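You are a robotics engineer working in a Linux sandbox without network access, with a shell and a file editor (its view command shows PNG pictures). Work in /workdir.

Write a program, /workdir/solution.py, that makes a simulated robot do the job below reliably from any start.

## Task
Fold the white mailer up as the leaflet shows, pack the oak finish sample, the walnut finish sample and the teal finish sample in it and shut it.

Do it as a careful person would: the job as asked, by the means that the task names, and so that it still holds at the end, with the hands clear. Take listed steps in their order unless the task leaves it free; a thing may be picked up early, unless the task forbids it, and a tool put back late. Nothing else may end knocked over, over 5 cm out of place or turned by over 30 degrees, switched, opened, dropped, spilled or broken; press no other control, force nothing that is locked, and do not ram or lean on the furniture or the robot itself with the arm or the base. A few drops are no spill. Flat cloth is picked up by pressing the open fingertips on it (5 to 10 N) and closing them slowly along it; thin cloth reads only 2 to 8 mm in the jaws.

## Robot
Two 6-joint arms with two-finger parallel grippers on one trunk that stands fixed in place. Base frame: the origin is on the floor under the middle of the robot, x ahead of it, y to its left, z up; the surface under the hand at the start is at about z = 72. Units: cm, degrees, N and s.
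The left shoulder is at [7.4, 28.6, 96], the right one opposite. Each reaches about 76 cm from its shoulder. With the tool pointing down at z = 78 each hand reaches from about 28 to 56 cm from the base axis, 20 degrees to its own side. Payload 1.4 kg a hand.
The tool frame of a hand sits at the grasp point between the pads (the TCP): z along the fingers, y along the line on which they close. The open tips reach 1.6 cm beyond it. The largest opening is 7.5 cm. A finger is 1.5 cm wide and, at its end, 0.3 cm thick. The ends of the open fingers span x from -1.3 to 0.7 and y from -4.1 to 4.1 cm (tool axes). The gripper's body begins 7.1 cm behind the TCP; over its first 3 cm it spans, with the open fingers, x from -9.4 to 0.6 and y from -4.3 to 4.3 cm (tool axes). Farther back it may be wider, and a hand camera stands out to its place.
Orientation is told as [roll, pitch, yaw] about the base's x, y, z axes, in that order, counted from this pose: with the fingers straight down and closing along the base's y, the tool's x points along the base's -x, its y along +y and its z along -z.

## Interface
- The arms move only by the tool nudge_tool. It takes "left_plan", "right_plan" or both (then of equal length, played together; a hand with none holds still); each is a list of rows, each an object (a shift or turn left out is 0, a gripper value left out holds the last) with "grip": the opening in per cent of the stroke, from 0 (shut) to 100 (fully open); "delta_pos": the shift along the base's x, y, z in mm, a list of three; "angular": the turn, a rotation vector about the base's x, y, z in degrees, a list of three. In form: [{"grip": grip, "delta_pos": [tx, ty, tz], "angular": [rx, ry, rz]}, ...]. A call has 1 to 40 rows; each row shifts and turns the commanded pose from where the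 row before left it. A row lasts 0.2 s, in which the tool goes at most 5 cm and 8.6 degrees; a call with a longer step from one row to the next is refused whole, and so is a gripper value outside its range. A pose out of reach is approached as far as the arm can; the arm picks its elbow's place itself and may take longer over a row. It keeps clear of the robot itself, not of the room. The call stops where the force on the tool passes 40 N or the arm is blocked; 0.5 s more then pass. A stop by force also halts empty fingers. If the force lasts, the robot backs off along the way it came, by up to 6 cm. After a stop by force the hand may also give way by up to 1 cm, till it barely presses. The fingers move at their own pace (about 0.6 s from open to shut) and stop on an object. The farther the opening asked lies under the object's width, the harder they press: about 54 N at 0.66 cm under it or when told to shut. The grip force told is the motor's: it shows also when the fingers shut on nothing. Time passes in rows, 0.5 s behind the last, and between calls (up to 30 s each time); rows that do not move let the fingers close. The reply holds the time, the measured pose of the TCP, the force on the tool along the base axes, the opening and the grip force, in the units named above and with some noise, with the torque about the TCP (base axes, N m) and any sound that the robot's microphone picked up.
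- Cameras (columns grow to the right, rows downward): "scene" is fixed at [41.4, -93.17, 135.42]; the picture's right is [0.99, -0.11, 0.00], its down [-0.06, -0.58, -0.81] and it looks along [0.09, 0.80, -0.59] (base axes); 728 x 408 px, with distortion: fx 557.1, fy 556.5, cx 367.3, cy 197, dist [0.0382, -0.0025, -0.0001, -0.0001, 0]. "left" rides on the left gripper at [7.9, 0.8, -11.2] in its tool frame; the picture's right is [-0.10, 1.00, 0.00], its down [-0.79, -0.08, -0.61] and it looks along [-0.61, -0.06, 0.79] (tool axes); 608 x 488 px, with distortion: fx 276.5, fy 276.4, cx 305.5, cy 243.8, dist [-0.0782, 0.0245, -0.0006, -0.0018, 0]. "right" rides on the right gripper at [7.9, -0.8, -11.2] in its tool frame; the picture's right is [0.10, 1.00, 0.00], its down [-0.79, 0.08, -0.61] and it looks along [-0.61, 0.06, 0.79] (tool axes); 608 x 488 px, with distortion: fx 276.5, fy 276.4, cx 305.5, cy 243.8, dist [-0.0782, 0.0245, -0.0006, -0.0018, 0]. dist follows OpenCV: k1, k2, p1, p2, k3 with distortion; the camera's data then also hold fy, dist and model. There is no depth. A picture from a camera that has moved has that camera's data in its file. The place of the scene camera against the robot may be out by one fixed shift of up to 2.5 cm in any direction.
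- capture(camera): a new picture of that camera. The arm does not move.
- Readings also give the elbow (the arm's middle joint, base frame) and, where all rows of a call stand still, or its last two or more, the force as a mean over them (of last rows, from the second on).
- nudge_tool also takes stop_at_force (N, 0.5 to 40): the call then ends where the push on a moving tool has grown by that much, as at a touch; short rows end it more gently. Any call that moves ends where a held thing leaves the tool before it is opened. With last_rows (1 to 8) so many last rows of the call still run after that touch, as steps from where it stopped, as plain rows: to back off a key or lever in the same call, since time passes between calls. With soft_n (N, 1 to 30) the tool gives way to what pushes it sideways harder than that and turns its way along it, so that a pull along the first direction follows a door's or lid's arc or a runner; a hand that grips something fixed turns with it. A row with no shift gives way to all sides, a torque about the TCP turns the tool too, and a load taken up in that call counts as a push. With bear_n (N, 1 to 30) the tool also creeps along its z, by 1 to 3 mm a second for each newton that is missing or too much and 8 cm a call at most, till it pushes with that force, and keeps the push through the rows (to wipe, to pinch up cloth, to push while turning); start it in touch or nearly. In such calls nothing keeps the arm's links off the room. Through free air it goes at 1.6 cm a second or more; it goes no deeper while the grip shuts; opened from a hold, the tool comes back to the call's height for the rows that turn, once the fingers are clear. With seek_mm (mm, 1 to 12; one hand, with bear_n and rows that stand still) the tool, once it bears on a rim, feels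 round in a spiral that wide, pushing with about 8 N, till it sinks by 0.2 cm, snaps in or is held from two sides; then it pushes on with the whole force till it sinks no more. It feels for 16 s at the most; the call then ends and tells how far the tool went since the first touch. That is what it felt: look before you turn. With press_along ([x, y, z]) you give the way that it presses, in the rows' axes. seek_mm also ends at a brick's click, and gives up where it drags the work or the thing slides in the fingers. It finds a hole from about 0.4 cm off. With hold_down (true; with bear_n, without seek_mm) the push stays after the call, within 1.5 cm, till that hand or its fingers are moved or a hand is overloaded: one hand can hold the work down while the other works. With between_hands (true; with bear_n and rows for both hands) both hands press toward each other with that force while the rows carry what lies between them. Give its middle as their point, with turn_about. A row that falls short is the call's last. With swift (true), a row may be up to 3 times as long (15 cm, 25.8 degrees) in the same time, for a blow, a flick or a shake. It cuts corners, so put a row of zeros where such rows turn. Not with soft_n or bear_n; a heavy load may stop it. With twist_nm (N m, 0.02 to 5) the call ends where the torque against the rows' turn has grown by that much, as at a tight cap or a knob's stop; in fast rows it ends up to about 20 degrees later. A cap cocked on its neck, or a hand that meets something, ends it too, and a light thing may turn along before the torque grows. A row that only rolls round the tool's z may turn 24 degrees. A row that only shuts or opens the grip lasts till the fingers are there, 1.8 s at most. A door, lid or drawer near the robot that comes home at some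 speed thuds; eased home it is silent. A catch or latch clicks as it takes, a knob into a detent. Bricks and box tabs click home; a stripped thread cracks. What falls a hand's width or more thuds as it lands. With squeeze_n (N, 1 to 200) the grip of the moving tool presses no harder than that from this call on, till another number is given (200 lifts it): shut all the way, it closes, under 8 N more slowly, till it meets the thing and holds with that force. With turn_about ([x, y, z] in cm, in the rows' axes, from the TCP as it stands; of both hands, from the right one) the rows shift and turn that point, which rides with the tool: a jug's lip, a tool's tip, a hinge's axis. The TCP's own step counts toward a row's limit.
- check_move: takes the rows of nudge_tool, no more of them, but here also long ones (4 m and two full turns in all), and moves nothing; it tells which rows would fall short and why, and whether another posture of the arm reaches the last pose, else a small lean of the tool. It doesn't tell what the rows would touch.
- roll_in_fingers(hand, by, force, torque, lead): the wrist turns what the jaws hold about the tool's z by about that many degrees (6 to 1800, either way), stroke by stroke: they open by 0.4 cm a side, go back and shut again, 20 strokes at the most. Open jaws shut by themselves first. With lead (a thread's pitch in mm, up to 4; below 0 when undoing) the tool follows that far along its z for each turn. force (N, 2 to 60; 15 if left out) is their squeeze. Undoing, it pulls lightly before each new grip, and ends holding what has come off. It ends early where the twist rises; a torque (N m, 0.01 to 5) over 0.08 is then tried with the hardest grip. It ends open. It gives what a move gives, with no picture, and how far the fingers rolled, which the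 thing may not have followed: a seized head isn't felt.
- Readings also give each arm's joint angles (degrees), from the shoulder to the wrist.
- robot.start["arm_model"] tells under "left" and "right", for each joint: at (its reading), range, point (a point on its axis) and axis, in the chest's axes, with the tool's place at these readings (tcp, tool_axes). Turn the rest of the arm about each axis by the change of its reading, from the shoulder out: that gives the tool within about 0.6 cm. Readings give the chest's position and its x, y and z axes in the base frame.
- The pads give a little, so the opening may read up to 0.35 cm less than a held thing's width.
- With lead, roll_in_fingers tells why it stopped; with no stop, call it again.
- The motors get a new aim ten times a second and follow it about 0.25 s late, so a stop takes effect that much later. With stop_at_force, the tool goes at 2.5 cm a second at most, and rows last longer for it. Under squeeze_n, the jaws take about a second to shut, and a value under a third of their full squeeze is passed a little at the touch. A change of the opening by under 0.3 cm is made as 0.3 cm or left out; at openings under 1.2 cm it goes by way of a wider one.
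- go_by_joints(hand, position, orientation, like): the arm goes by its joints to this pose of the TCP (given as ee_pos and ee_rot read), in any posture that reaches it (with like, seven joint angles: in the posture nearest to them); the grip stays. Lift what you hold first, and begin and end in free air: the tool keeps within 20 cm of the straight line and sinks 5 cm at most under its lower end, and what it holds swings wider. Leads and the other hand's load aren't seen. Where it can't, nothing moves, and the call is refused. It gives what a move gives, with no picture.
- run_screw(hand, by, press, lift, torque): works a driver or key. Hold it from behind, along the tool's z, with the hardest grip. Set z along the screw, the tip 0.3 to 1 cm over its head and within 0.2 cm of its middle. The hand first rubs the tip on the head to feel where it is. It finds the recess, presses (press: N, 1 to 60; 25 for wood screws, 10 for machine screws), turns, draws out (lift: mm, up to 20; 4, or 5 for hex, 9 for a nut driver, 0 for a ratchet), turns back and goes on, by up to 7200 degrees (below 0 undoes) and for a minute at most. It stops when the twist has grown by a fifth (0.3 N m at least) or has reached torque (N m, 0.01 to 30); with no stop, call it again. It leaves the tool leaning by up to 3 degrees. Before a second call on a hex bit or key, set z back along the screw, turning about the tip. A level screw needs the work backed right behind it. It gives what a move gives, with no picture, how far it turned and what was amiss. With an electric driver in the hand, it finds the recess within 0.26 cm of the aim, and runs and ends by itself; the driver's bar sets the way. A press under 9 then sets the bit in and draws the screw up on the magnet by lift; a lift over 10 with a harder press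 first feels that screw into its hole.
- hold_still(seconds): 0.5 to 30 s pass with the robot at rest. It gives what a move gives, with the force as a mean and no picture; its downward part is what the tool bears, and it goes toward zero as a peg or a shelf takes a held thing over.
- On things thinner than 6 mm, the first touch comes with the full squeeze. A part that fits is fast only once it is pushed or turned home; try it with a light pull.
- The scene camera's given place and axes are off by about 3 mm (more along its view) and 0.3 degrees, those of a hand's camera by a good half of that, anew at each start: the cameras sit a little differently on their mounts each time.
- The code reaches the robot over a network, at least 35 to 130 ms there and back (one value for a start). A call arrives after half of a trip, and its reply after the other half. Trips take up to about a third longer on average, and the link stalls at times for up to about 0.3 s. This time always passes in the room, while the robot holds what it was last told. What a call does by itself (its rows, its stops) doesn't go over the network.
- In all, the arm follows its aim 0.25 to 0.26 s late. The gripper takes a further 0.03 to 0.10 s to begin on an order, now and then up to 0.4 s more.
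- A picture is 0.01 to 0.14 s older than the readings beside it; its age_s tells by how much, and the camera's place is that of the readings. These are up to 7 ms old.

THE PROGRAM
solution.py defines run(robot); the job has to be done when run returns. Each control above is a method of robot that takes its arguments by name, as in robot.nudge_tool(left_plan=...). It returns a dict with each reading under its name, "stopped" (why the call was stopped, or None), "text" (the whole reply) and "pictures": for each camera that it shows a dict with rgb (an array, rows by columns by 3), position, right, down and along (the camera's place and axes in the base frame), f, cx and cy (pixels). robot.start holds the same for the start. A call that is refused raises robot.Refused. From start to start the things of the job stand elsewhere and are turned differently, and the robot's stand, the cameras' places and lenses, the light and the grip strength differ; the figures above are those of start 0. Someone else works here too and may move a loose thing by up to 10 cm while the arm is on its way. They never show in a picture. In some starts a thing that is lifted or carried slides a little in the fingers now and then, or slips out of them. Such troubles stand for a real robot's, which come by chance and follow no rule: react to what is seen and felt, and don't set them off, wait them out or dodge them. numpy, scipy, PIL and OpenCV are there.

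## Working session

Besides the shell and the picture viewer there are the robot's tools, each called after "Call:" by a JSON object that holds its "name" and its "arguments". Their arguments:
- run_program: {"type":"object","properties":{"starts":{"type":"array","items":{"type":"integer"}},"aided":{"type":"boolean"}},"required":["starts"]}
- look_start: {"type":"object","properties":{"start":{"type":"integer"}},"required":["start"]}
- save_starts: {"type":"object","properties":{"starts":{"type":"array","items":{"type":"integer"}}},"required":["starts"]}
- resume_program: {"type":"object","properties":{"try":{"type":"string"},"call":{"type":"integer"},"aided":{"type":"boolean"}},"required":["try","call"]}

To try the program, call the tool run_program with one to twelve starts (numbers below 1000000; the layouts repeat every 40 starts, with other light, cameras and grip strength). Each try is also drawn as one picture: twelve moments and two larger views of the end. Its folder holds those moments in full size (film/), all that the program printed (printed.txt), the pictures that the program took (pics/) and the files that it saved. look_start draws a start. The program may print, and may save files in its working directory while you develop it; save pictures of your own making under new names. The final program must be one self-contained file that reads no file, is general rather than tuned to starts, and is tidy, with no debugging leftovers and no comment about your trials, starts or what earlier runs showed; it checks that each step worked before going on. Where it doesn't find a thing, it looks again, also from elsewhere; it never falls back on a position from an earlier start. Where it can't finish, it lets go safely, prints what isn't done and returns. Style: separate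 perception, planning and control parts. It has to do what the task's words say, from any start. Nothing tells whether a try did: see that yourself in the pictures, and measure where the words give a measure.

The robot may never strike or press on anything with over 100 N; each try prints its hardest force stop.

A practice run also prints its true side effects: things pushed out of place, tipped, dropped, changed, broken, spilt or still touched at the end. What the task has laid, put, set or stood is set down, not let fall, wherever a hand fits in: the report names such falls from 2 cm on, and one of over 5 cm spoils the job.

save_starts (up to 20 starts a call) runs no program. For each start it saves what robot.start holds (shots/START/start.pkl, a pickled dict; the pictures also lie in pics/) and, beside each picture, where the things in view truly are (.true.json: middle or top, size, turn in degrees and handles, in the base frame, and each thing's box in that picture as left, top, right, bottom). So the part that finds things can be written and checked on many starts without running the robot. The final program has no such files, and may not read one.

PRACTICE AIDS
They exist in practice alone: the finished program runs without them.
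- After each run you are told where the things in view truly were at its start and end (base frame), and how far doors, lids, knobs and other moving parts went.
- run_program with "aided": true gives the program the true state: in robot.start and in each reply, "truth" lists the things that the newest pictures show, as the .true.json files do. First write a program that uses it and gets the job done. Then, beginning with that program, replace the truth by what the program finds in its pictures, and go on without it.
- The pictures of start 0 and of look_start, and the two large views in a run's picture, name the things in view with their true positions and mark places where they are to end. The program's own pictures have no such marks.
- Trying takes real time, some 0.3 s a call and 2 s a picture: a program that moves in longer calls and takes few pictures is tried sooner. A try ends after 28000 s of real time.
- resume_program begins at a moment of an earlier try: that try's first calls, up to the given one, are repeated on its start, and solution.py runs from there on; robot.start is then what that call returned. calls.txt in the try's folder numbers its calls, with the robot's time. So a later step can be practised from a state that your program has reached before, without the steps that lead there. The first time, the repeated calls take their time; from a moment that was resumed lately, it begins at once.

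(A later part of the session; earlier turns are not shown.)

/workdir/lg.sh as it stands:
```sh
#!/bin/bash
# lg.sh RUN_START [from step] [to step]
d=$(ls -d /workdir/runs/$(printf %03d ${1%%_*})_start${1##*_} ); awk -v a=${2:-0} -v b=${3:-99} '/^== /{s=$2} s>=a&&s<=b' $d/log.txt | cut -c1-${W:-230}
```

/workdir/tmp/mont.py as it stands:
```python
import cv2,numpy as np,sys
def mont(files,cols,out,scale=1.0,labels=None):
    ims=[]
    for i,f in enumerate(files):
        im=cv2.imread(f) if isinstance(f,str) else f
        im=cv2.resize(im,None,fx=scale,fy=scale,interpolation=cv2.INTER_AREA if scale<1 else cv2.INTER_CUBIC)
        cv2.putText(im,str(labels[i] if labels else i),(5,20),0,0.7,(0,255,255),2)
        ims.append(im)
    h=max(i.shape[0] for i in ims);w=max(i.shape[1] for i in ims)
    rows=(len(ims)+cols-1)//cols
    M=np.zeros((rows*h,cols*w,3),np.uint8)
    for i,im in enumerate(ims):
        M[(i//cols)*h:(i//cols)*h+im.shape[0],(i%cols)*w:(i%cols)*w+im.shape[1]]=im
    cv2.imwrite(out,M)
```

```bash
cd /workdir && ./lg.sh 81_21 | cut -c1-170
```

```text
== 8 fold the left ears call 149
284#150 fold_ear:1132 L[7.6 13.4 1.5]l57
285#151 fold_ear:1133 L[4.2 13. 1.2]l57 lbe=36
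286#152 fold_ear:1133 L[2.4 12.1 1.7]l57 lbe=60
287#153 fold_ear:1133 L[1.6 10.4 2.6]l57 lbe=83
288#154 fold_ear:1133 L[1.6 8.4 3.1]l57 lbe=108
289#155 fold_ear:1133 L[2.5 7. 3.]l57 lbe=130
290#156 fold_ear:1133 L[3.3 6.1 3.2]l57 lbe=150
297#158 fold_ear:1135 L[-0.2 17.6 8.6]l57e[-0.2 -0.4 -0.4]
301#159 fold_ear:1132 L[-8. 13.2 3.]l39
302#160 fold_ear:1133 L[-5.1 13. 3.1]l39e[-0.3 -0.5 0.3] lbe=87 lfe=25
304#161 fold_ear:1133 L[-3.8 12.3 3.]l40e[-0.7 -0.7 0.2] lfe=48
305#162 fold_ear:1133 L[-1.7 11.3 3.]l39 lfe=74
306#163 fold_ear:1133 L[-1.4 8.9 3.]l39 lfe=106
307#164 fold_ear:1133 L[-2.2 7.1 2.9]l39 lfe=134
308#165 fold_ear:1133 L[-2.8 6.3 2.9]l38 lfe=148
315#167 fold_ear:1135 L[-0.2 17.9 9.]l38
317#168 fold_ears:1145 L[-7. 12. 19.3]l11 o7.5
LOOK 0 left share 0.94 score 158 [39.6 10.8 0.1] B[0. 0. 0.4] lfe 85/? lbe 87/? bw 90/90 lid 1/0 lw 0/0
== 9 lock the left wall call 169
320#170 roll_side:1171 L[-0.1 25.6 3.4]l42
323#171 roll_side:1172 R[1.4 -9.4 0.8]l39 o0.2 L[-0.2 25.4 1.1]l42 row=11 tilt11
324#172 roll_side:1173 L[-0.4 21. 0.6]l42 tilt11
327#173 roll_side:1174 R[1.6 -9. 0.7]l38 o0.2 liw=7 low=13 lwt=7 row=1
329#174 roll_side:1175 L[-0. 10.2 11.]l39 lbe=89 lfe=89 low=86
330#175 roll_side:1178 L[0. 9.2 10.5]l40e[-0.2 -0.6 0.3] o3.0 liw=13 low=90 lwt=19
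331#176 roll_side:1178 L[0. 8.5 9.6]l35e[-0.1 -0.7 0.1] o5.0 lwt=41
332#177 roll_side:1178 L[-0.1 8.1 8.5]l33e[-0.2 -0.7 0.2] o6.5 lwt=61
333#178 roll_side:1178 L[-0.2 8.3 6.7]l32 o6.5 low=87 lwt=87
334#179 roll_side:1180 L[-0.1 8.3 5.1]l33 o5.5 liw=45 low=85 lwt=78
335#180 roll_side:1180 L[0.1 8.2 3.7]l33 o4.2 liw=40 low=90 lwt=96
336#181 roll_side:1180 L[0.3 8.9 3.1]l33 o2.6 liw=58 lwt=99
338#182 roll_side:1182 L[0.7 8.5 2.3]l34e[0.2 -0.2 0.6] o3.2 liw=56
339#183 roll_side:1183 L[0.7 9.6 2.3]l34e[0.2 0.2 0.6] o0.8 liw=106 lwt=74
342#184 roll_side:1184 L[2.6 9.3 2.7]l46 o1.5 liw=100 lwt=79
344#185 press_hom:1192 L[2.8 9.6 2.1]l48 o0.9 lwt=81 heard: click, click
346#186 press_hom:1194 L[3. 9.6 2.2]l48 o0.9 liw=97 lwt=83
348#187 press_hom:1195 L[2.8 9.6 2.]l48 o0.9
350#188 lock_wall:1235 L[2.7 9.6 2.]l48 o0.9
352#189 lock_wall:1236 L[2.8 9.5 2.3]l48 o0.9
355#190 let_go:1107 R[1.5 -9.4 0.7]l38 o0.2
356#191 let_go:1108 R[1.8 -9.2 0.8]l38 o3.0 rbe=78 rfe=88
358#192 let_go:1109 R[0.1 -9. 5.6]l38e[0.5 0.2 -0.4] o3.0
359#193 lock_wall:1239 R[-6.8 -12.1 18.9]l10 o7.5
LOOK 1 right share 0.96 score 153 [39.6 10.8 1.4] B[-0. 0.1 -0.3] lid 0/0 rw 1/1 rbe 78/?
== 10 fold the right back ear home call 194
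363#195 fold_ear:1132 R[2.3 -12.7 2.7]l57
364#196 fold_ear:1133 R[1.8 -8.6 3.]l57 rbe=104
365#197 fold_ear:1133 R[2.5 -6.9 2.9]l57 rbe=131
366#198 fold_ear:1133 R[3.7 -6. 2.9]l57 rbe=156
373#200 fold_ear:1135 R[0.5 -17.9 8.6]l57e[0.5 0.1 -0.4]
== 11 lock the right wall call 200
375#201 poke_wing:1223 R[2.9 -13.2 12.1]l42 rbe=91
376#202 poke_wing:1224 R[6.4 -13.1 12.1]l42e[0.7 -0.1 -0.2] lid=-4 rw=-10
378#203 poke_wing:1225 R[0.8 -18.9 11.9]l42 rw=-1
380#204 roll_side:1171 R[0.5 -25.2 2.5]l42e[0.5 0.3 -0.5]
383#205 roll_side:1172 L[2.7 10. 2.1]l48 o0.9 R[0.5 -25.4 0.6]l42 tilt10
384#206 roll_side:1173 R[0.2 -21.1 0.5]l42 B[-0.3 0.2 -0.8] tilt10
387#207 roll_side:1174 L[2.8 9.4 2.2]l48 o0.9 riw=6 row=11 rwt=6
389#208 roll_side:1175 R[0.2 -10.7 10.1]l38e[0.2 -0.5 -0.9] row=82
390#209 roll_side:1178 R[0.3 -9.8 9.8]l38 o3.0 rfe=90 riw=12 row=90 rwt=15
392#210 roll_side:1178 R[0.3 -9.1 9.2]l34 o5.0 riw=14 rwt=38
393#211 roll_side:1178 R[0.2 -8.5 7.9]l32 o6.5 rwt=65
394#212 roll_side:1178 R[0.2 -8.6 6.1]l31e[0.2 -0.2 -0.5] o6.5 riw=11 row=89 rwt=95
395#213 roll_side:1180 R[0.4 -8.2 4.7]l32 o5.5 riw=28 rwt=98 B[-0.1 -0. -0.3]
396#214 roll_side:1180 R[1. -7.9 4.2]l33e[0.7 0.7 0.6] o4.2 riw=34
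398#215 roll_side:1180 R[1.1 -8.7 3.4]l34e[0.8 0.4 0.6] o2.5 riw=58
399#216 roll_side:1182 R[1.3 -8.3 2.4]l34e[0.8 0.4 0.7] o3.2 rbe=89 riw=56
401#217 roll_side:1183 R[1.3 -9.2 2.4]l34e[0.8 0.2 0.7] o0.8 riw=108 rwt=72
403#218 roll_side:1184 R[3.3 -9.5 2.3]l47e[0.3 -0.1 -0.5] o1.6 riw=101 rwt=79
406#219 press_hom:1192 R[3.3 -9.2 2.3]l47e[0.4 0.2 0.4] o0.9 rwt=80 heard: click, click
409#220 press_hom:1194 R[3.5 -9. 2.4]l48e[0.5 0.4 0.5] o0.9
411#221 press_hom:1195 R[3.5 -9.3 2.4]l48e[0.5 0.1 0.5] o0.9
413#222 lock_wall:1235 R[3.5 -9.5 2.3]l48 o0.9
416#223 lock_wall:1236 R[3.6 -9. 2.4]l48 o0.9 row=90
418#224 let_go:1107 L[2.6 9.6 2.]l47 o0.9
420#225 let_go:1108 L[2.7 9.4 2.2]l48 o3.0
421#226 let_go:1109 L[0.6 9.1 7.6]l48e[-0. -0.4 0.4] o3.0
423#227 lock_wall:1239 L[-7.1 11.5 19.2]l11e[-0.1 -0.5 0.2] o7.5 lid=-1
LOOK 2 left share 0.94 score 88 [39.4 11.1 1.8] B[0.1 -0.1 -0.2] lid -2/-1 lw -1/0 lbe 90/?
== 12 move the mailer call 228
428#229 carry:1099 R[6.1 -13. 2.4]l48e[0.3 0.9 0.] o0.9 B[2.8 -3.4 -1.3]
430#230 move_to_m:1248 R[4. -8.5 2.3]l49e[0.4 1.2 -0.] o0.9 B[0.3 0.8 1.1]
432#231 move_to_m:1250 L[-7. 11.6 19.3]l11 o7.5
LOOK 3 left share 0.90 score 87 [42.3 7.5 0.6] B[0. 0.2 0.5] lid -1/-1 lw 0/0
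== 13 fold the left wing call 232
435#233 fold_wing:1264 L[8.1 12.3 12.6]l65
440#234 fold_wing:1265 L[4.4 4.8 13.]l65e[0.4 -0.2 0.6] bw=89 lw=156 lid=-5
451#236 fold_wing:1267 L[-1.2 15.5 14.3]l65 lw=92
454#237 fold_wing:1269 L[-7. 11.7 19.2]l11 o7.5 lid=-2
LOOK 4 left share 0.86 score 99 [42.4 7.5 0.8] B[-0.1 0.2 0.3] lid -2/-2 lw 92/92
== 14 free the right hand call 238
457#239 let_go:1107 R[3.9 -9.2 2.3]l49 o0.9 B[0.4 0.3 0.3]
458#240 let_go:1108 R[3.9 -9.2 2.3]l49 o3.0 riw=98
460#241 let_go:1109 R[1.7 -9.1 7.]l49e[0.5 0.1 -0.3] o3.0
461#242 ready_to_:1371 R[-1.5 -18. 11.6]l27e[0.5 -0. -0.4] o7.5
463#243 ready_to_:1373 L[-5.4 20.7 19.2]l10 o7.5
LOOK 5 left share 0.80 score 72 [42.7 7.9 1.1] B[0.1 0. 0.] lid -1/-1
== 15 pack the oak sample call 244
466#245 pick:1348 R[-6.3 -34.6 10.2]l25e[0.5 0.1 -0.2] o7.5
SAMPLES 6 w[9.2 -0.7 85.9] o[0.2 -0. 86.]
467#247 pick:1360 R[-5.8 -32.4 4.8]l35e[0.6 -0.2 -0.1] o7.5
468#248 pick:1361 R[-5.9 -32.4 1.8]l35 o7.5
471#249 pick:1362 R[-6. -32.4 1.8]l35 o5.2
472#250 pick:1363 R[-6.2 -32.3 4.5]l35 o5.2
476#251 pack:1331 R[0.9 -0.8 1.8]l35 o5.2
478#252 pack:1334 R[0.9 -0.8 1.3]l35e[0.3 0.2 0.4] o5.2
479#253 pack:1335 R[0.9 -1. 0.8]l35 o6.8
482#254 pack:1336 R[-1.5 -16.8 9.]l30e[0.5 0.2 -0.5] o7.5
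== 16 pack the walnut sample call 254
484#255 pick:1348 R[2.5 -35.6 10.5]l25 o7.5
SAMPLES 7 t[9.2 -0.6 85.6] w[0.2 -0. 85.7]
485#257 pick:1360 R[3. -33.2 5.]l35 o7.5
487#258 pick:1361 R[3.1 -33.1 2.1]l35e[0.6 -0.1 0.2] o7.5
489#259 pick:1362 R[3.1 -33.1 2.1]l35e[0.6 -0. 0.1] o5.1
491#260 pick:1363 R[2.6 -33.1 4.3]l35e[0. -0.1 -0.6] o5.1
494#261 pack:1331 R[0.9 -0.8 3.4]l35 o5.1
496#262 pack:1334 R[0.9 -0.9 2.6]l35 o5.1
497#263 pack:1335 R[1.2 -0.9 2.6]l35e[0.6 0.1 0.1] o6.8
500#264 pack:1336 R[-2. -17.1 9.2]l30 o7.5
== 17 pack the teal sample call 264
502#265 pick:1348 R[11.6 -36.3 10.1]l25e[0.5 -0. -0.3] o7.5
SAMPLES 8 t[0.4 -0.2 85.8]
503#267 pick:1360 R[12.2 -33.7 4.8]l35e[0.5 0.2 -0.1] o7.5
505#268 pick:1361 R[12.2 -33.9 1.9]l35e[0.6 -0. -0.] o7.5
508#269 pick:1362 R[12.1 -33.8 1.8]l35 o5.2
509#270 pick:1363 R[11.7 -33.8 4.1]l35e[-0. 0.1 -0.8] o5.2
512#271 pack:1331 R[0.7 -0.8 5.4]l35 o5.1
514#272 pack:1334 R[0.9 -0.6 4.8]l35e[0.3 0.4 0.7] o5.1
515#273 pack:1335 R[1.1 -0.6 4.7]l36e[0.5 0.4 0.6] o6.8
518#274 pack:1336 R[-1.7 -17.2 9.2]l29 o7.5
== 18 hold the mailer call 274
521#275 hold_left:1275 L[-2.1 9.4 5.4]l54 o3.5
524#276 hold_left:1276 L[-1.9 9.4 5.4]l54 o0.9
526#277 hold_left:1277 L[-1.7 9.4 5.6]l55 o0.9
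528#278 hold_left:1280 R[-6.7 -12.1 18.8]l10 o7.5
LOOK 9 right share 0.94 score 89 [42.9 7.7 1.] B[-0.1 -0.1 0.7] lid -0/-1
== 19 fold the right wing call 279
531#280 fold_wing:1264 R[8.5 -12.9 12.7]l65e[0.5 -0.3 0.3]
537#281 fold_wing:1265 R[4.7 -5.1 12.8]l66e[0.7 -0.1 0.4] lid=-5 rw=161 B[-0.2 -0.3 -0.4]
548#283 fold_wing:1267 R[-0.6 -15.8 14.1]l65 rw=96
551#284 fold_wing:1269 R[-6.6 -12.1 19.2]l11 o7.5 lid=-2
LOOK 10 right share 0.94 score 115 [42.7 7.6 0.1] B[-0. -0.1 0.4] lid -2/-2 rw 95/96
== 20 fold the tuck flap call 285
555#286 fold_tuck:1298 R[6. -3.5 21.9]l56 o4.0
559#287 fold_tuck:1299 R[5.9 -3.6 21.4]l56 o0.2 lid=0
564#288 fold_tuck:1300 R[2.2 -3.7 18.5]l83 o0.2 tuck=79
568#289 fold_tuck:1301 R[2.3 -3.5 17.4]l82 o2.5 tuck=81
569#290 fold_tuck:1306 R[2.3 -3.6 16.1]l82 o2.5 tuck=104
570#291 fold_tuck:1306 R[2.6 -3.7 15.2]l81 o2.5 lid=2 tuck=121
571#292 fold_tuck:1306 R[3.2 -3.7 14.9]l82e[0.6 -0.2 0.6] o2.5 lid=0 tuck=131
573#293 fold_tuck:1306 R[3.9 -3.8 14.6]l83e[0.9 -0.3 0.9] o2.5 lid=-2 tuck=138
574#294 fold_tuck:1306 R[4.2 -4.5 12.3]l80e[0.6 -1. -0.9] o2.5 lid=-5 tuck=154
586#296 fold_tuck:1313 R[-2.1 -7.3 17.6]l81 o2.4 tuck=94
590#297 fold_tuck:1315 R[-6.8 -12.2 19.1]l10 o7.5 lid=-1
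LOOK 11 right share 0.94 score 129 [42.8 7.6 0.5] B[-0. -0.1 0.6] lid -1/-1 tuck 96/?
== 21 shut the lid call 298
595#299 shut_lid:1396 R[-7.5 -8.1 9.1]l55
598#300 let_go:1107 L[-2.1 9.5 5.4]l54 o0.9
599#301 let_go:1108 L[-2. 9.4 5.5]l54 o3.0 liw=95
600#302 let_go:1109 L[-4.3 9.1 10.6]l55 o3.0
604#303 shut_lid:1399 L[7.6 -0.4 19.8]l52 R[-6.2 -1.6 3.8]l55
606#304 shut_lid:1401 L[7.5 -0.3 17.2]l51
609#305 shut_lid:1402 L[-0.1 -0.8 14.5]l53e[0.3 -0.3 0.7] fw=90 lid=40
611#306 shut_lid:1403 R[-8.8 -1.6 10.6]l55 L[-0.4 -0.7 14.2]l53e[0.3 -0.3 0.7] bw=91 lid=42
614#307 shut_lid:1404 R[-4.8 -2.5 10.]l53e[0.6 -1. -0.9] tuck=110
615#308 shut_lid:1405 R[-2.1 -2.9 10.]l55e[1.6 -1.4 0.1] tuck=141
617#309 shut_lid:1407 L[-1. -0.7 13.4]l53e[0.3 -0.5 0.9] R[-2.2 -2.7 9.3]l55e[1.8 -1.2 0.2] lid=48 tuck=143
618#310 shut_lid:1407 L[-1.6 -0.5 12.6]l54e[0.2 -0.6 0.9] R[-2.6 -2.8 8.5]l54e[1.8 -1.3 0.1] lid=54
619#311 shut_lid:1407 L[-1.9 -0.5 11.7]l54e[0.4 -0.6 0.8] R[-3. -2.7 7.8]l55e[1.9 -1.2 0.1] lid=60 tuck=139
622#312 shut_lid:1408 R[-10.7 -5.3 10.9]l55 tuck=106
623#313 shut_lid:1409 L[-3. -0.4 7.6]l53e[0.2 -0.5 0.6] lid=85 tuck=96
625#314 shut_lid:1411 L[-3.3 0. 6.6]l51 lid=91
627#315 shut_lid:1411 L[-3.1 0. 6.7]l51
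633#317 shut_lid:1413 L[-3.3 2.7 15.8]l52 lid=73 tuck=102
638#318 shut_lid:1414 R[-6.6 -12.1 19.4]l10e[0.4 -0.1 0.4] o7.5 L[-7. 11.6 19.2]l11 o7.5
LOOK 12 left share 0.86 score 109 [42.8 7.4 0.9] B[0.1 0.2 0.2] lid 91/73 tuck 90/102
!! TROUBLE the lid is not folded far enough
END t 638 cpu 4 bw=91 fw=90 lbe=89 rbe=89 rfe=90 rw=96 lfe=89 row=90 liw=95 low=90 lwt=83 lid=73 riw=98 rwt=80 lw=92 tuck=102
```

View /workdir/runs/081_start21/film.png

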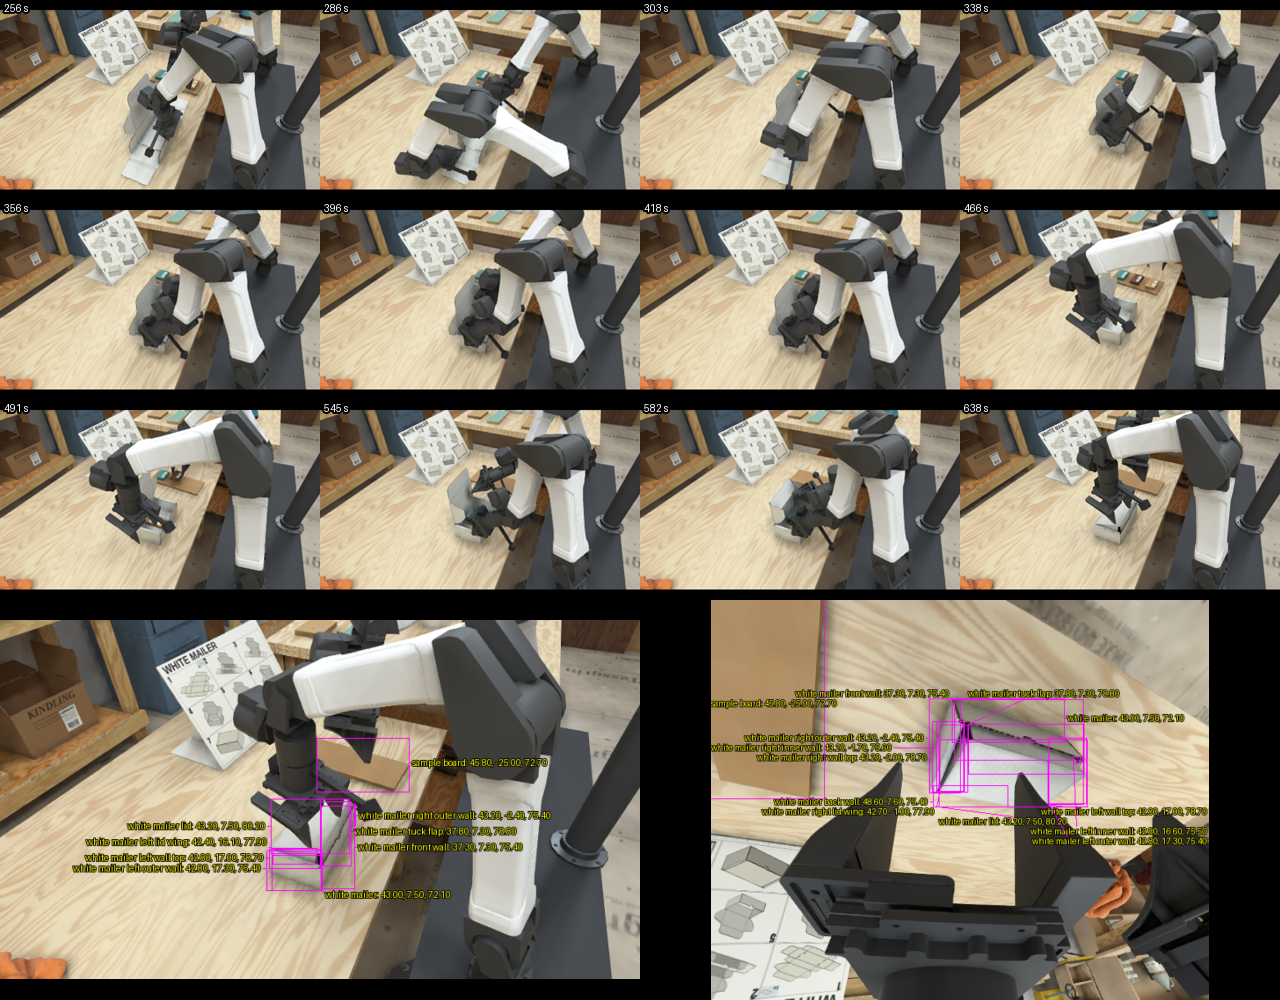

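```bash
cd /workdir
cat tmp/dv.py | cut -c1-220; python - <<'E'
import pickle
P=pickle.load(open('/workdir/runs/081_start21/pics.pkl','rb'))
for i,p in enumerate(P):
    print(i,p['where'],{k.split()[0]:(t['centre'],t['yaw'],t.get('tilt')) for k,t in p['truth'].items() if 'finish' in k})
E
```

```text
import sys,pickle,glob,time;sys.path.insert(0,'/workdir/tmp')
for f in sorted(glob.glob('/workdir/src/[a-d]_*.py')): exec(compile(open(f).read(),f,'exec'))
from geo import start,truth,mframe
from mont import mont
np.set_printoptions(precision=2,suppress=True,linewidth=200)
def drawfit(V,f,z=1.5,lab=''):
    im=cv2.resize(V.rgb[:,:,::-1],None,fx=z,fy=z,interpolation=cv2.INTER_CUBIC)
    if f is not None:
      for a,e in zip(f.rim.pixels,f.support): cv2.circle(im,tuple(np.round(((a+.5)*z-.5)*8).astype(int)),13,(0,200,0) if e>0 else (0,0,255) if e else (255,0,0),-1,cv2.LINE_AA,3)
    cv2.putText(im,lab,(60,20),0,.55,(255,0,255),2)
    return im[:int(400*z)]
def trueplace(T): c,a=mframe(T);return np.r_[c,wrap(np.degrees(a)+90)]
0 fold_ears:1145 {'oak': ([36.9, -24.5, 74.2], -94.0, 0), 'walnut': ([45.8, -25.0, 74.2], -94.0, 0), 'teal': ([54.8, -25.6, 74.2], -94.0, 0)}
1 lock_wall:1239 {'oak': ([36.9, -24.5, 74.2], -94.0, 0), 'walnut': ([45.8, -25.0, 74.2], -94.0, 0), 'teal': ([54.8, -25.6, 74.2], -94.0, 0)}
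2 lock_wall:1239 {'oak': ([36.9, -24.5, 74.2], -94.0, 0), 'walnut': ([45.8, -25.0, 74.2], -94.0, 0), 'teal': ([54.8, -25.6, 74.2], -94.0, 0)}
3 move_to_m:1250 {'oak': ([36.9, -24.5, 74.2], -94.0, 0), 'walnut': ([45.8, -25.0, 74.2], -94.0, 0), 'teal': ([54.8, -25.6, 74.2], -94.0, 0)}
4 fold_wing:1269 {'oak': ([36.9, -24.5, 74.2], -94.0, 0), 'walnut': ([45.8, -25.0, 74.2], -94.0, 0), 'teal': ([54.8, -25.6, 74.2], -94.0, 0)}
5 ready_to_:1373 {'oak': ([36.9, -24.5, 74.2], -94.0, 0), 'walnut': ([45.8, -25.0, 74.2], -94.0, 0), 'teal': ([54.8, -25.6, 74.2], -94.0, 0)}
6 pick:1351 {'oak': ([36.9, -24.5, 74.2], -94.0, 0), 'walnut': ([45.8, -25.0, 74.2], -94.0, 0), 'teal': ([54.8, -25.6, 74.2], -94.0, 0)}
7 pick:1351 {'oak': ([43.6, 7.1, 73.1], -178.0, 0), 'walnut': ([45.8, -25.0, 74.2], -94.0, 0), 'teal': ([54.8, -25.6, 74.2], -94.0, 0)}
8 pick:1351 {'oak': ([43.6, 7.1, 73.1], -178.0, 0), 'walnut': ([43.5, 6.9, 74.7], -178.0, 0), 'teal': ([54.8, -25.6, 74.2], -94.0, 0)}
9 hold_left:1280 {'oak': ([43.6, 6.9, 73.1], -178.0, 0), 'walnut': ([43.6, 6.8, 74.7], -178.0, 0), 'teal': ([43.5, 7.1, 76.3], -178.0, 0)}
10 fold_wing:1269 {'oak': ([43.5, 6.7, 73.1], -179.0, 0), 'walnut': ([43.4, 6.6, 74.7], -179.0, 0), 'teal': ([43.3, 6.9, 76.3], -179.0, 0)}
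11 fold_tuck:1315 {'oak': ([43.6, 6.8, 73.1], -178.0, 0), 'walnut': ([43.5, 6.7, 74.7], -178.0, 0), 'teal': ([43.4, 7.0, 76.3], -179.0, 0)}
12 shut_lid:1416 {'oak': ([43.7, 6.8, 73.1], -178.0, 0), 'walnut': ([43.6, 6.7, 74.7], -178.0, 0), 'teal': ([43.5, 7.0, 76.3], -178.0, 0)}
```

```bash
cd /workdir; wc -l src/*.py; cat src/a_geometry.py src/b_models.py
```

```text
   86 src/a_geometry.py
  172 src/b_models.py
  291 src/c_perception.py
  230 src/d_control.py
   82 src/e_plan.py
  580 src/f_job.py
   10 src/g_run.py
 1451 total
"""Fold the white mailer, pack the three finish samples in it and shut it.

Parts: geometry, models (mailer, arm), perception, control, plan.
Units: cm, degrees, N. The mailer's frame lies on the table under the middle of its
base, with x toward the lid, y to the left and z up.
"""
from collections import namedtuple

import cv2
import numpy as np
from scipy.spatial.transform import Rotation

X, Y, Z = np.eye(3)
TABLE = 72.0
LEFT, RIGHT = 1, -1
NAME = {LEFT: "left", RIGHT: "right"}


class Trouble(Exception):
    """A step did not work out."""


# ---------------------------------------------------------------- geometry

def vec(*values):
    return np.array(values, float)


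def unit(v):
    return np.asarray(v, float) / np.linalg.norm(v)


def cos_sin(angle):
    return np.cos(np.radians(angle)), np.sin(np.radians(angle))


def rot(axis, angle):
    """Rotation matrix about a unit axis."""
    c, s = cos_sin(angle)
    x, y, z = axis
    k = np.array([[0, -z, y], [z, 0, -x], [-y, x, 0]])
    return np.eye(3) + s * k + (1 - c) * k @ k


def turned(vector):
    """Rotation matrix of a rotation vector."""
    angle = np.linalg.norm(vector)
    return rot(vector / angle, angle) if angle > 1e-9 else np.eye(3)


def turn_vector(R):
    return Rotation.from_matrix(R).as_rotvec(degrees=True)


def pose(R=np.eye(3), p=(0, 0, 0)):
    T = np.eye(4)
    T[:3, :3], T[:3, 3] = R, p
    return T


def about(point, R):
    return pose(R, point - R @ point)


def inverse(T):
    return pose(T[:3, :3].T, -T[:3, :3].T @ T[:3, 3])


def apply(T, points):
    return np.asarray(points, float) @ T[:3, :3].T + T[:3, 3]


def small_move(v):
    """Pose of three shifts and a rotation vector."""
    return pose(turned(v[3:6]), v[:3])


def on_table(place):
    """Pose of (x, y, heading) on the table."""
    return pose(rot(Z, place[2]), (place[0], place[1], TABLE))


def wrap(angle, period=360):
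    return (angle + period / 2) % period - period / 2


# ---------------------------------------------------------------- models of the mailer and the samples

CARD = 0.3


class Panel:
    """A convex piece of the blank. Its crease lies `reach` from the middle of the base,
    square to `out`, the way in which the panel points while the blank is flat."""

    def __init__(self, parent, out, reach, outline):
        self.parent, self.out, self.reach = parent, np.asarray(out, float), reach
        self.outline = corners = np.array(outline, float)
        sides = np.roll(corners, -1, 0) - corners
        lengths = np.linalg.norm(sides, axis=1)
        normals = np.c_[sides[:, 1], -sides[:, 0], np.zeros(len(sides))] / lengths[:, None]
        normals *= np.sign(((corners - corners.mean(0)) * normals[:, :2]).sum(1))[:, None]
        self.normals = np.vstack([Z, -Z, normals])
        self.offsets = np.r_[CARD, 0, (normals[:, :2] * corners).sum(1)]
        self.white = np.arange(len(self.normals)) < 2
        self.rim = np.array([[*(corner + side * t / length), z, *(side / length), 0]
                             for corner, side, length in zip(corners, sides, lengths)
                             for t in np.arange(0.3 + (length - 0.6) % 0.7 / 2, length - 0.29, 0.7)
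                             for z in (0, CARD)])
        self.axis = np.cross(self.out, Z)

    def mark_crease(self, out, reach):
        """Creases are white like the faces; cut edges are brown."""
        self.white |= (self.normals @ out > 0.999) & (abs(self.offsets - reach) < 0.01)


def make_panels():
    def rect(x0, x1, y0, y1):
        return [(x0, y0), (x1, y0), (x1, y1), (x0, y1)]

    tuck = [(23.12, 8.35), (26.9, 8.35), (28.15, 7.8), (28.75, 7.0), (28.97, 6.1)]
    ear = [(11.87, 9.49), (11.7, 12.3), (10.28, 14.8), (6.4, 14.8), (5.95, 14.5), (5.9, 9.49)]
    inner = [(-5.33, 17.0), (5.33, 17.0), (5.08, 23.36), (-5.08, 23.36)]
    wing = [(22.48, 8.75), (20.45, 14.37), (17.05, 14.37), (15.33, 13.27), (14.0, 12.1),
            (12.82, 10.55), (12.42, 8.75)]
    panels = {"base": Panel(None, X, 0, rect(-5.65, 5.65, -9.83, 9.83)),
              "front wall": Panel("base", -X, 5.65, rect(-12.13, -5.65, -9.49, 9.49)),
              "back wall": Panel("base", X, 5.65, rect(5.65, 12.12, -9.49, 9.49)),
              "lid": Panel("back wall", X, 12.12, rect(12.12, 23.12, -8.75, 8.75)),
              "tuck": Panel("lid", X, 23.12, tuck + [(x, -y) for x, y in tuck[::-1]])}
    for s, side in NAME.items():
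        for name, parent, reach, outline in (
                ("front ear", "front wall", 9.49, [(-x, y) for x, y in ear]),
                ("back ear", "back wall", 9.49, ear),
                ("outer wall", "base", 9.83, rect(-5.79, 5.79, 9.83, 16.33)),
                ("wall top", f"{side} outer wall", 16.33, rect(-5.35, 5.35, 16.33, 17.0)),
                ("inner wall", f"{side} wall top", 17.0, inner),
                ("wing", "lid", 8.75, wing)):
            panels[f"{side} {name}"] = Panel(parent, s * Y, reach, [(x, s * y) for x, y in outline])
    for panel in panels.values():
        if panel.parent:
            panel.mark_crease(-panel.out, -panel.reach)
            panels[panel.parent].mark_crease(panel.out, panel.reach)
    return panels


PANELS = make_panels()


def panel_poses(angles):
    """Where each panel has gone from the flat blank (crease angles: 0 flat, 90 shut)."""
    poses = {"base": np.eye(4)}
    for name, panel in PANELS.items():
        if panel.parent:
            crease = panel.out * panel.reach + CARD / 2 * Z
            poses[name] = poses[panel.parent] @ about(crease, rot(panel.axis, angles[name]))
    return poses


SAMPLES = ("oak", "walnut", "teal")
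SAMPLE = vec(8.0, 5.2, 1.6)
LABEL, LABEL_OFFSET = vec(5.0, 1.45), 1.17
BOARD = 1.4


# ---------------------------------------------------------------- model of an arm

TIP = vec(0, 0, 1.6)


def block(xs, ys, zs):
    return np.array([(x, y, z) for x in xs for y in ys for z in zs], float)


def hand_shapes(opening):
    """Convex parts of a gripper, in the tool's frame."""
    fingers = [np.vstack([block((front, 0.65), (s * opening / 2, s * (opening / 2 + thick)), [z])
                          for z, front, thick in ((1.6, -0.6, 0.25), (-3.5, -5.2, 1.45), (-6.9, -6.5, 2.35))])
               for s in (1, -1)]
    return fingers + [block((-9.6, 0.6), (-4.6, 4.6), (-6.3, -10)), block((-7.4, -1.3), (-3, 3), (-10, -25))]


class Arm:
    """Kinematics of one arm, as its motors read it and as it truly stands.

    `error` holds what sets the two apart: six joint offsets, the shift and tilt of the
    arm's foot, and the shift and turn of the hand camera on its mount."""

    JOINTS = [0, 1, 3, 4, 5, 6]
    STIFFNESS = vec(80, 80, 80, 12, 10, 10)         # N m per radian, of the servos
    FLEX = vec(0, 0.03, 0.08, 0.5, 0.3, 0)          # degrees per N m, behind the motors
    MASSES = (1.3, 0.85, 0.46, 0.36, 0.55)          # kg, from the upper arm to the hand
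    ERROR = np.r_[np.zeros(10), -0.7, np.zeros(7)]
    SPREAD = vec(0.8, 0.5, 0.5, 2.8, 2.5, 2.5, 1.2, 0.4, 0.3, 0.25, 0.3, 0.05,
                 0.2, 0.2, 0.2, 0.15, 0.15, 0.15)

    def __init__(self, model, chest):
        self.zero = np.array(model["at"])[self.JOINTS]
        self.limits = np.array(model["range"])[self.JOINTS]
        self.points = np.array(model["point"])[self.JOINTS] + chest
        self.axes = [unit(model["axis"][j]) for j in self.JOINTS]
        axes = Rotation.from_matrix(np.array(model["tool_axes"]).T).as_matrix()
        self.tool = pose(axes, np.array(model["tcp"]) + chest)

    def chain(self, joints):
        """Pose of the tool, with a point on each joint's axis and these axes."""
        T, points, axes = np.eye(4), [], []
        for point, axis, angle in zip(self.points, self.axes, joints - self.zero):
            points.append(apply(T, point))
            axes.append(T[:3, :3] @ axis)
            T = T @ about(point, rot(axis, angle))
        return T @ self.tool, np.array(points), np.array(axes)

    def solve(self, goal, joints):
        for _ in range(30):
            T, points, axes = self.chain(joints)
            miss = np.r_[goal[:3, 3] - T[:3, 3], 0.35 * turn_vector(goal[:3, :3] @ T[:3, :3].T)]
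            if np.linalg.norm(miss) < 0.005:
                break
            J = np.vstack([np.cross(axes, T[:3, 3] - points).T, 20 * axes.T])
            step = np.degrees(np.linalg.solve(J.T @ J + 0.5 * np.eye(6), J.T @ miss))
            joints = np.clip(joints + step * min(1, 25 / abs(step).max()), *self.limits.T)
        return joints

    def torques(self, joints, force, point):
        _, points, axes = self.chain(joints)
        return np.cross(axes, point - points) @ force / 100

    def sag(self, joints):
        T, points, axes = self.chain(joints)
        centres = [*(points[1:-1] + points[2:]) / 2, apply(T, (-3, 0, -10))]
        return self.FLEX * sum(-0.0981 * mass * np.cross(axes, centre - points)[:, 2] * (np.arange(6) <= link)
                               for link, (mass, centre) in enumerate(zip(self.MASSES, centres), 1))

    def foot(self, error):
        middle = pose(p=self.points[0])
        return middle @ small_move(error[6:12]) @ inverse(middle)

    def true_tool(self, joints, error):
        return self.foot(error) @ self.chain(joints + error[:6])[0]

    def aim(self, goal, force, point, joints, error):
        """The pose to command so that the tool truly stands at `goal` and presses with
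        `force` at `point`; also the joint readings there. Where the arm would be stretched
        too far, the wrist leans toward the shoulder."""
        inward = unit(np.cross(Z, self.points[0] - point))
        for lean in range(0, 60, 3):
            leant = inverse(self.foot(error)) @ about(point, rot(inward, lean)) @ goal
            true = self.solve(leant, joints + error[:6])
            if abs(self.chain(true)[0] - leant).max() < 0.02 and true[2] - error[2] > 32 and true[3] - error[3] < 82:
                break
        else:
            raise Trouble("a pose is out of reach")
        torques = self.torques(true, force, point)
        joints = true - error[:6] - self.sag(true) + self.FLEX * torques
        return self.chain(joints + np.degrees(torques / self.STIFFNESS))[0], joints
```

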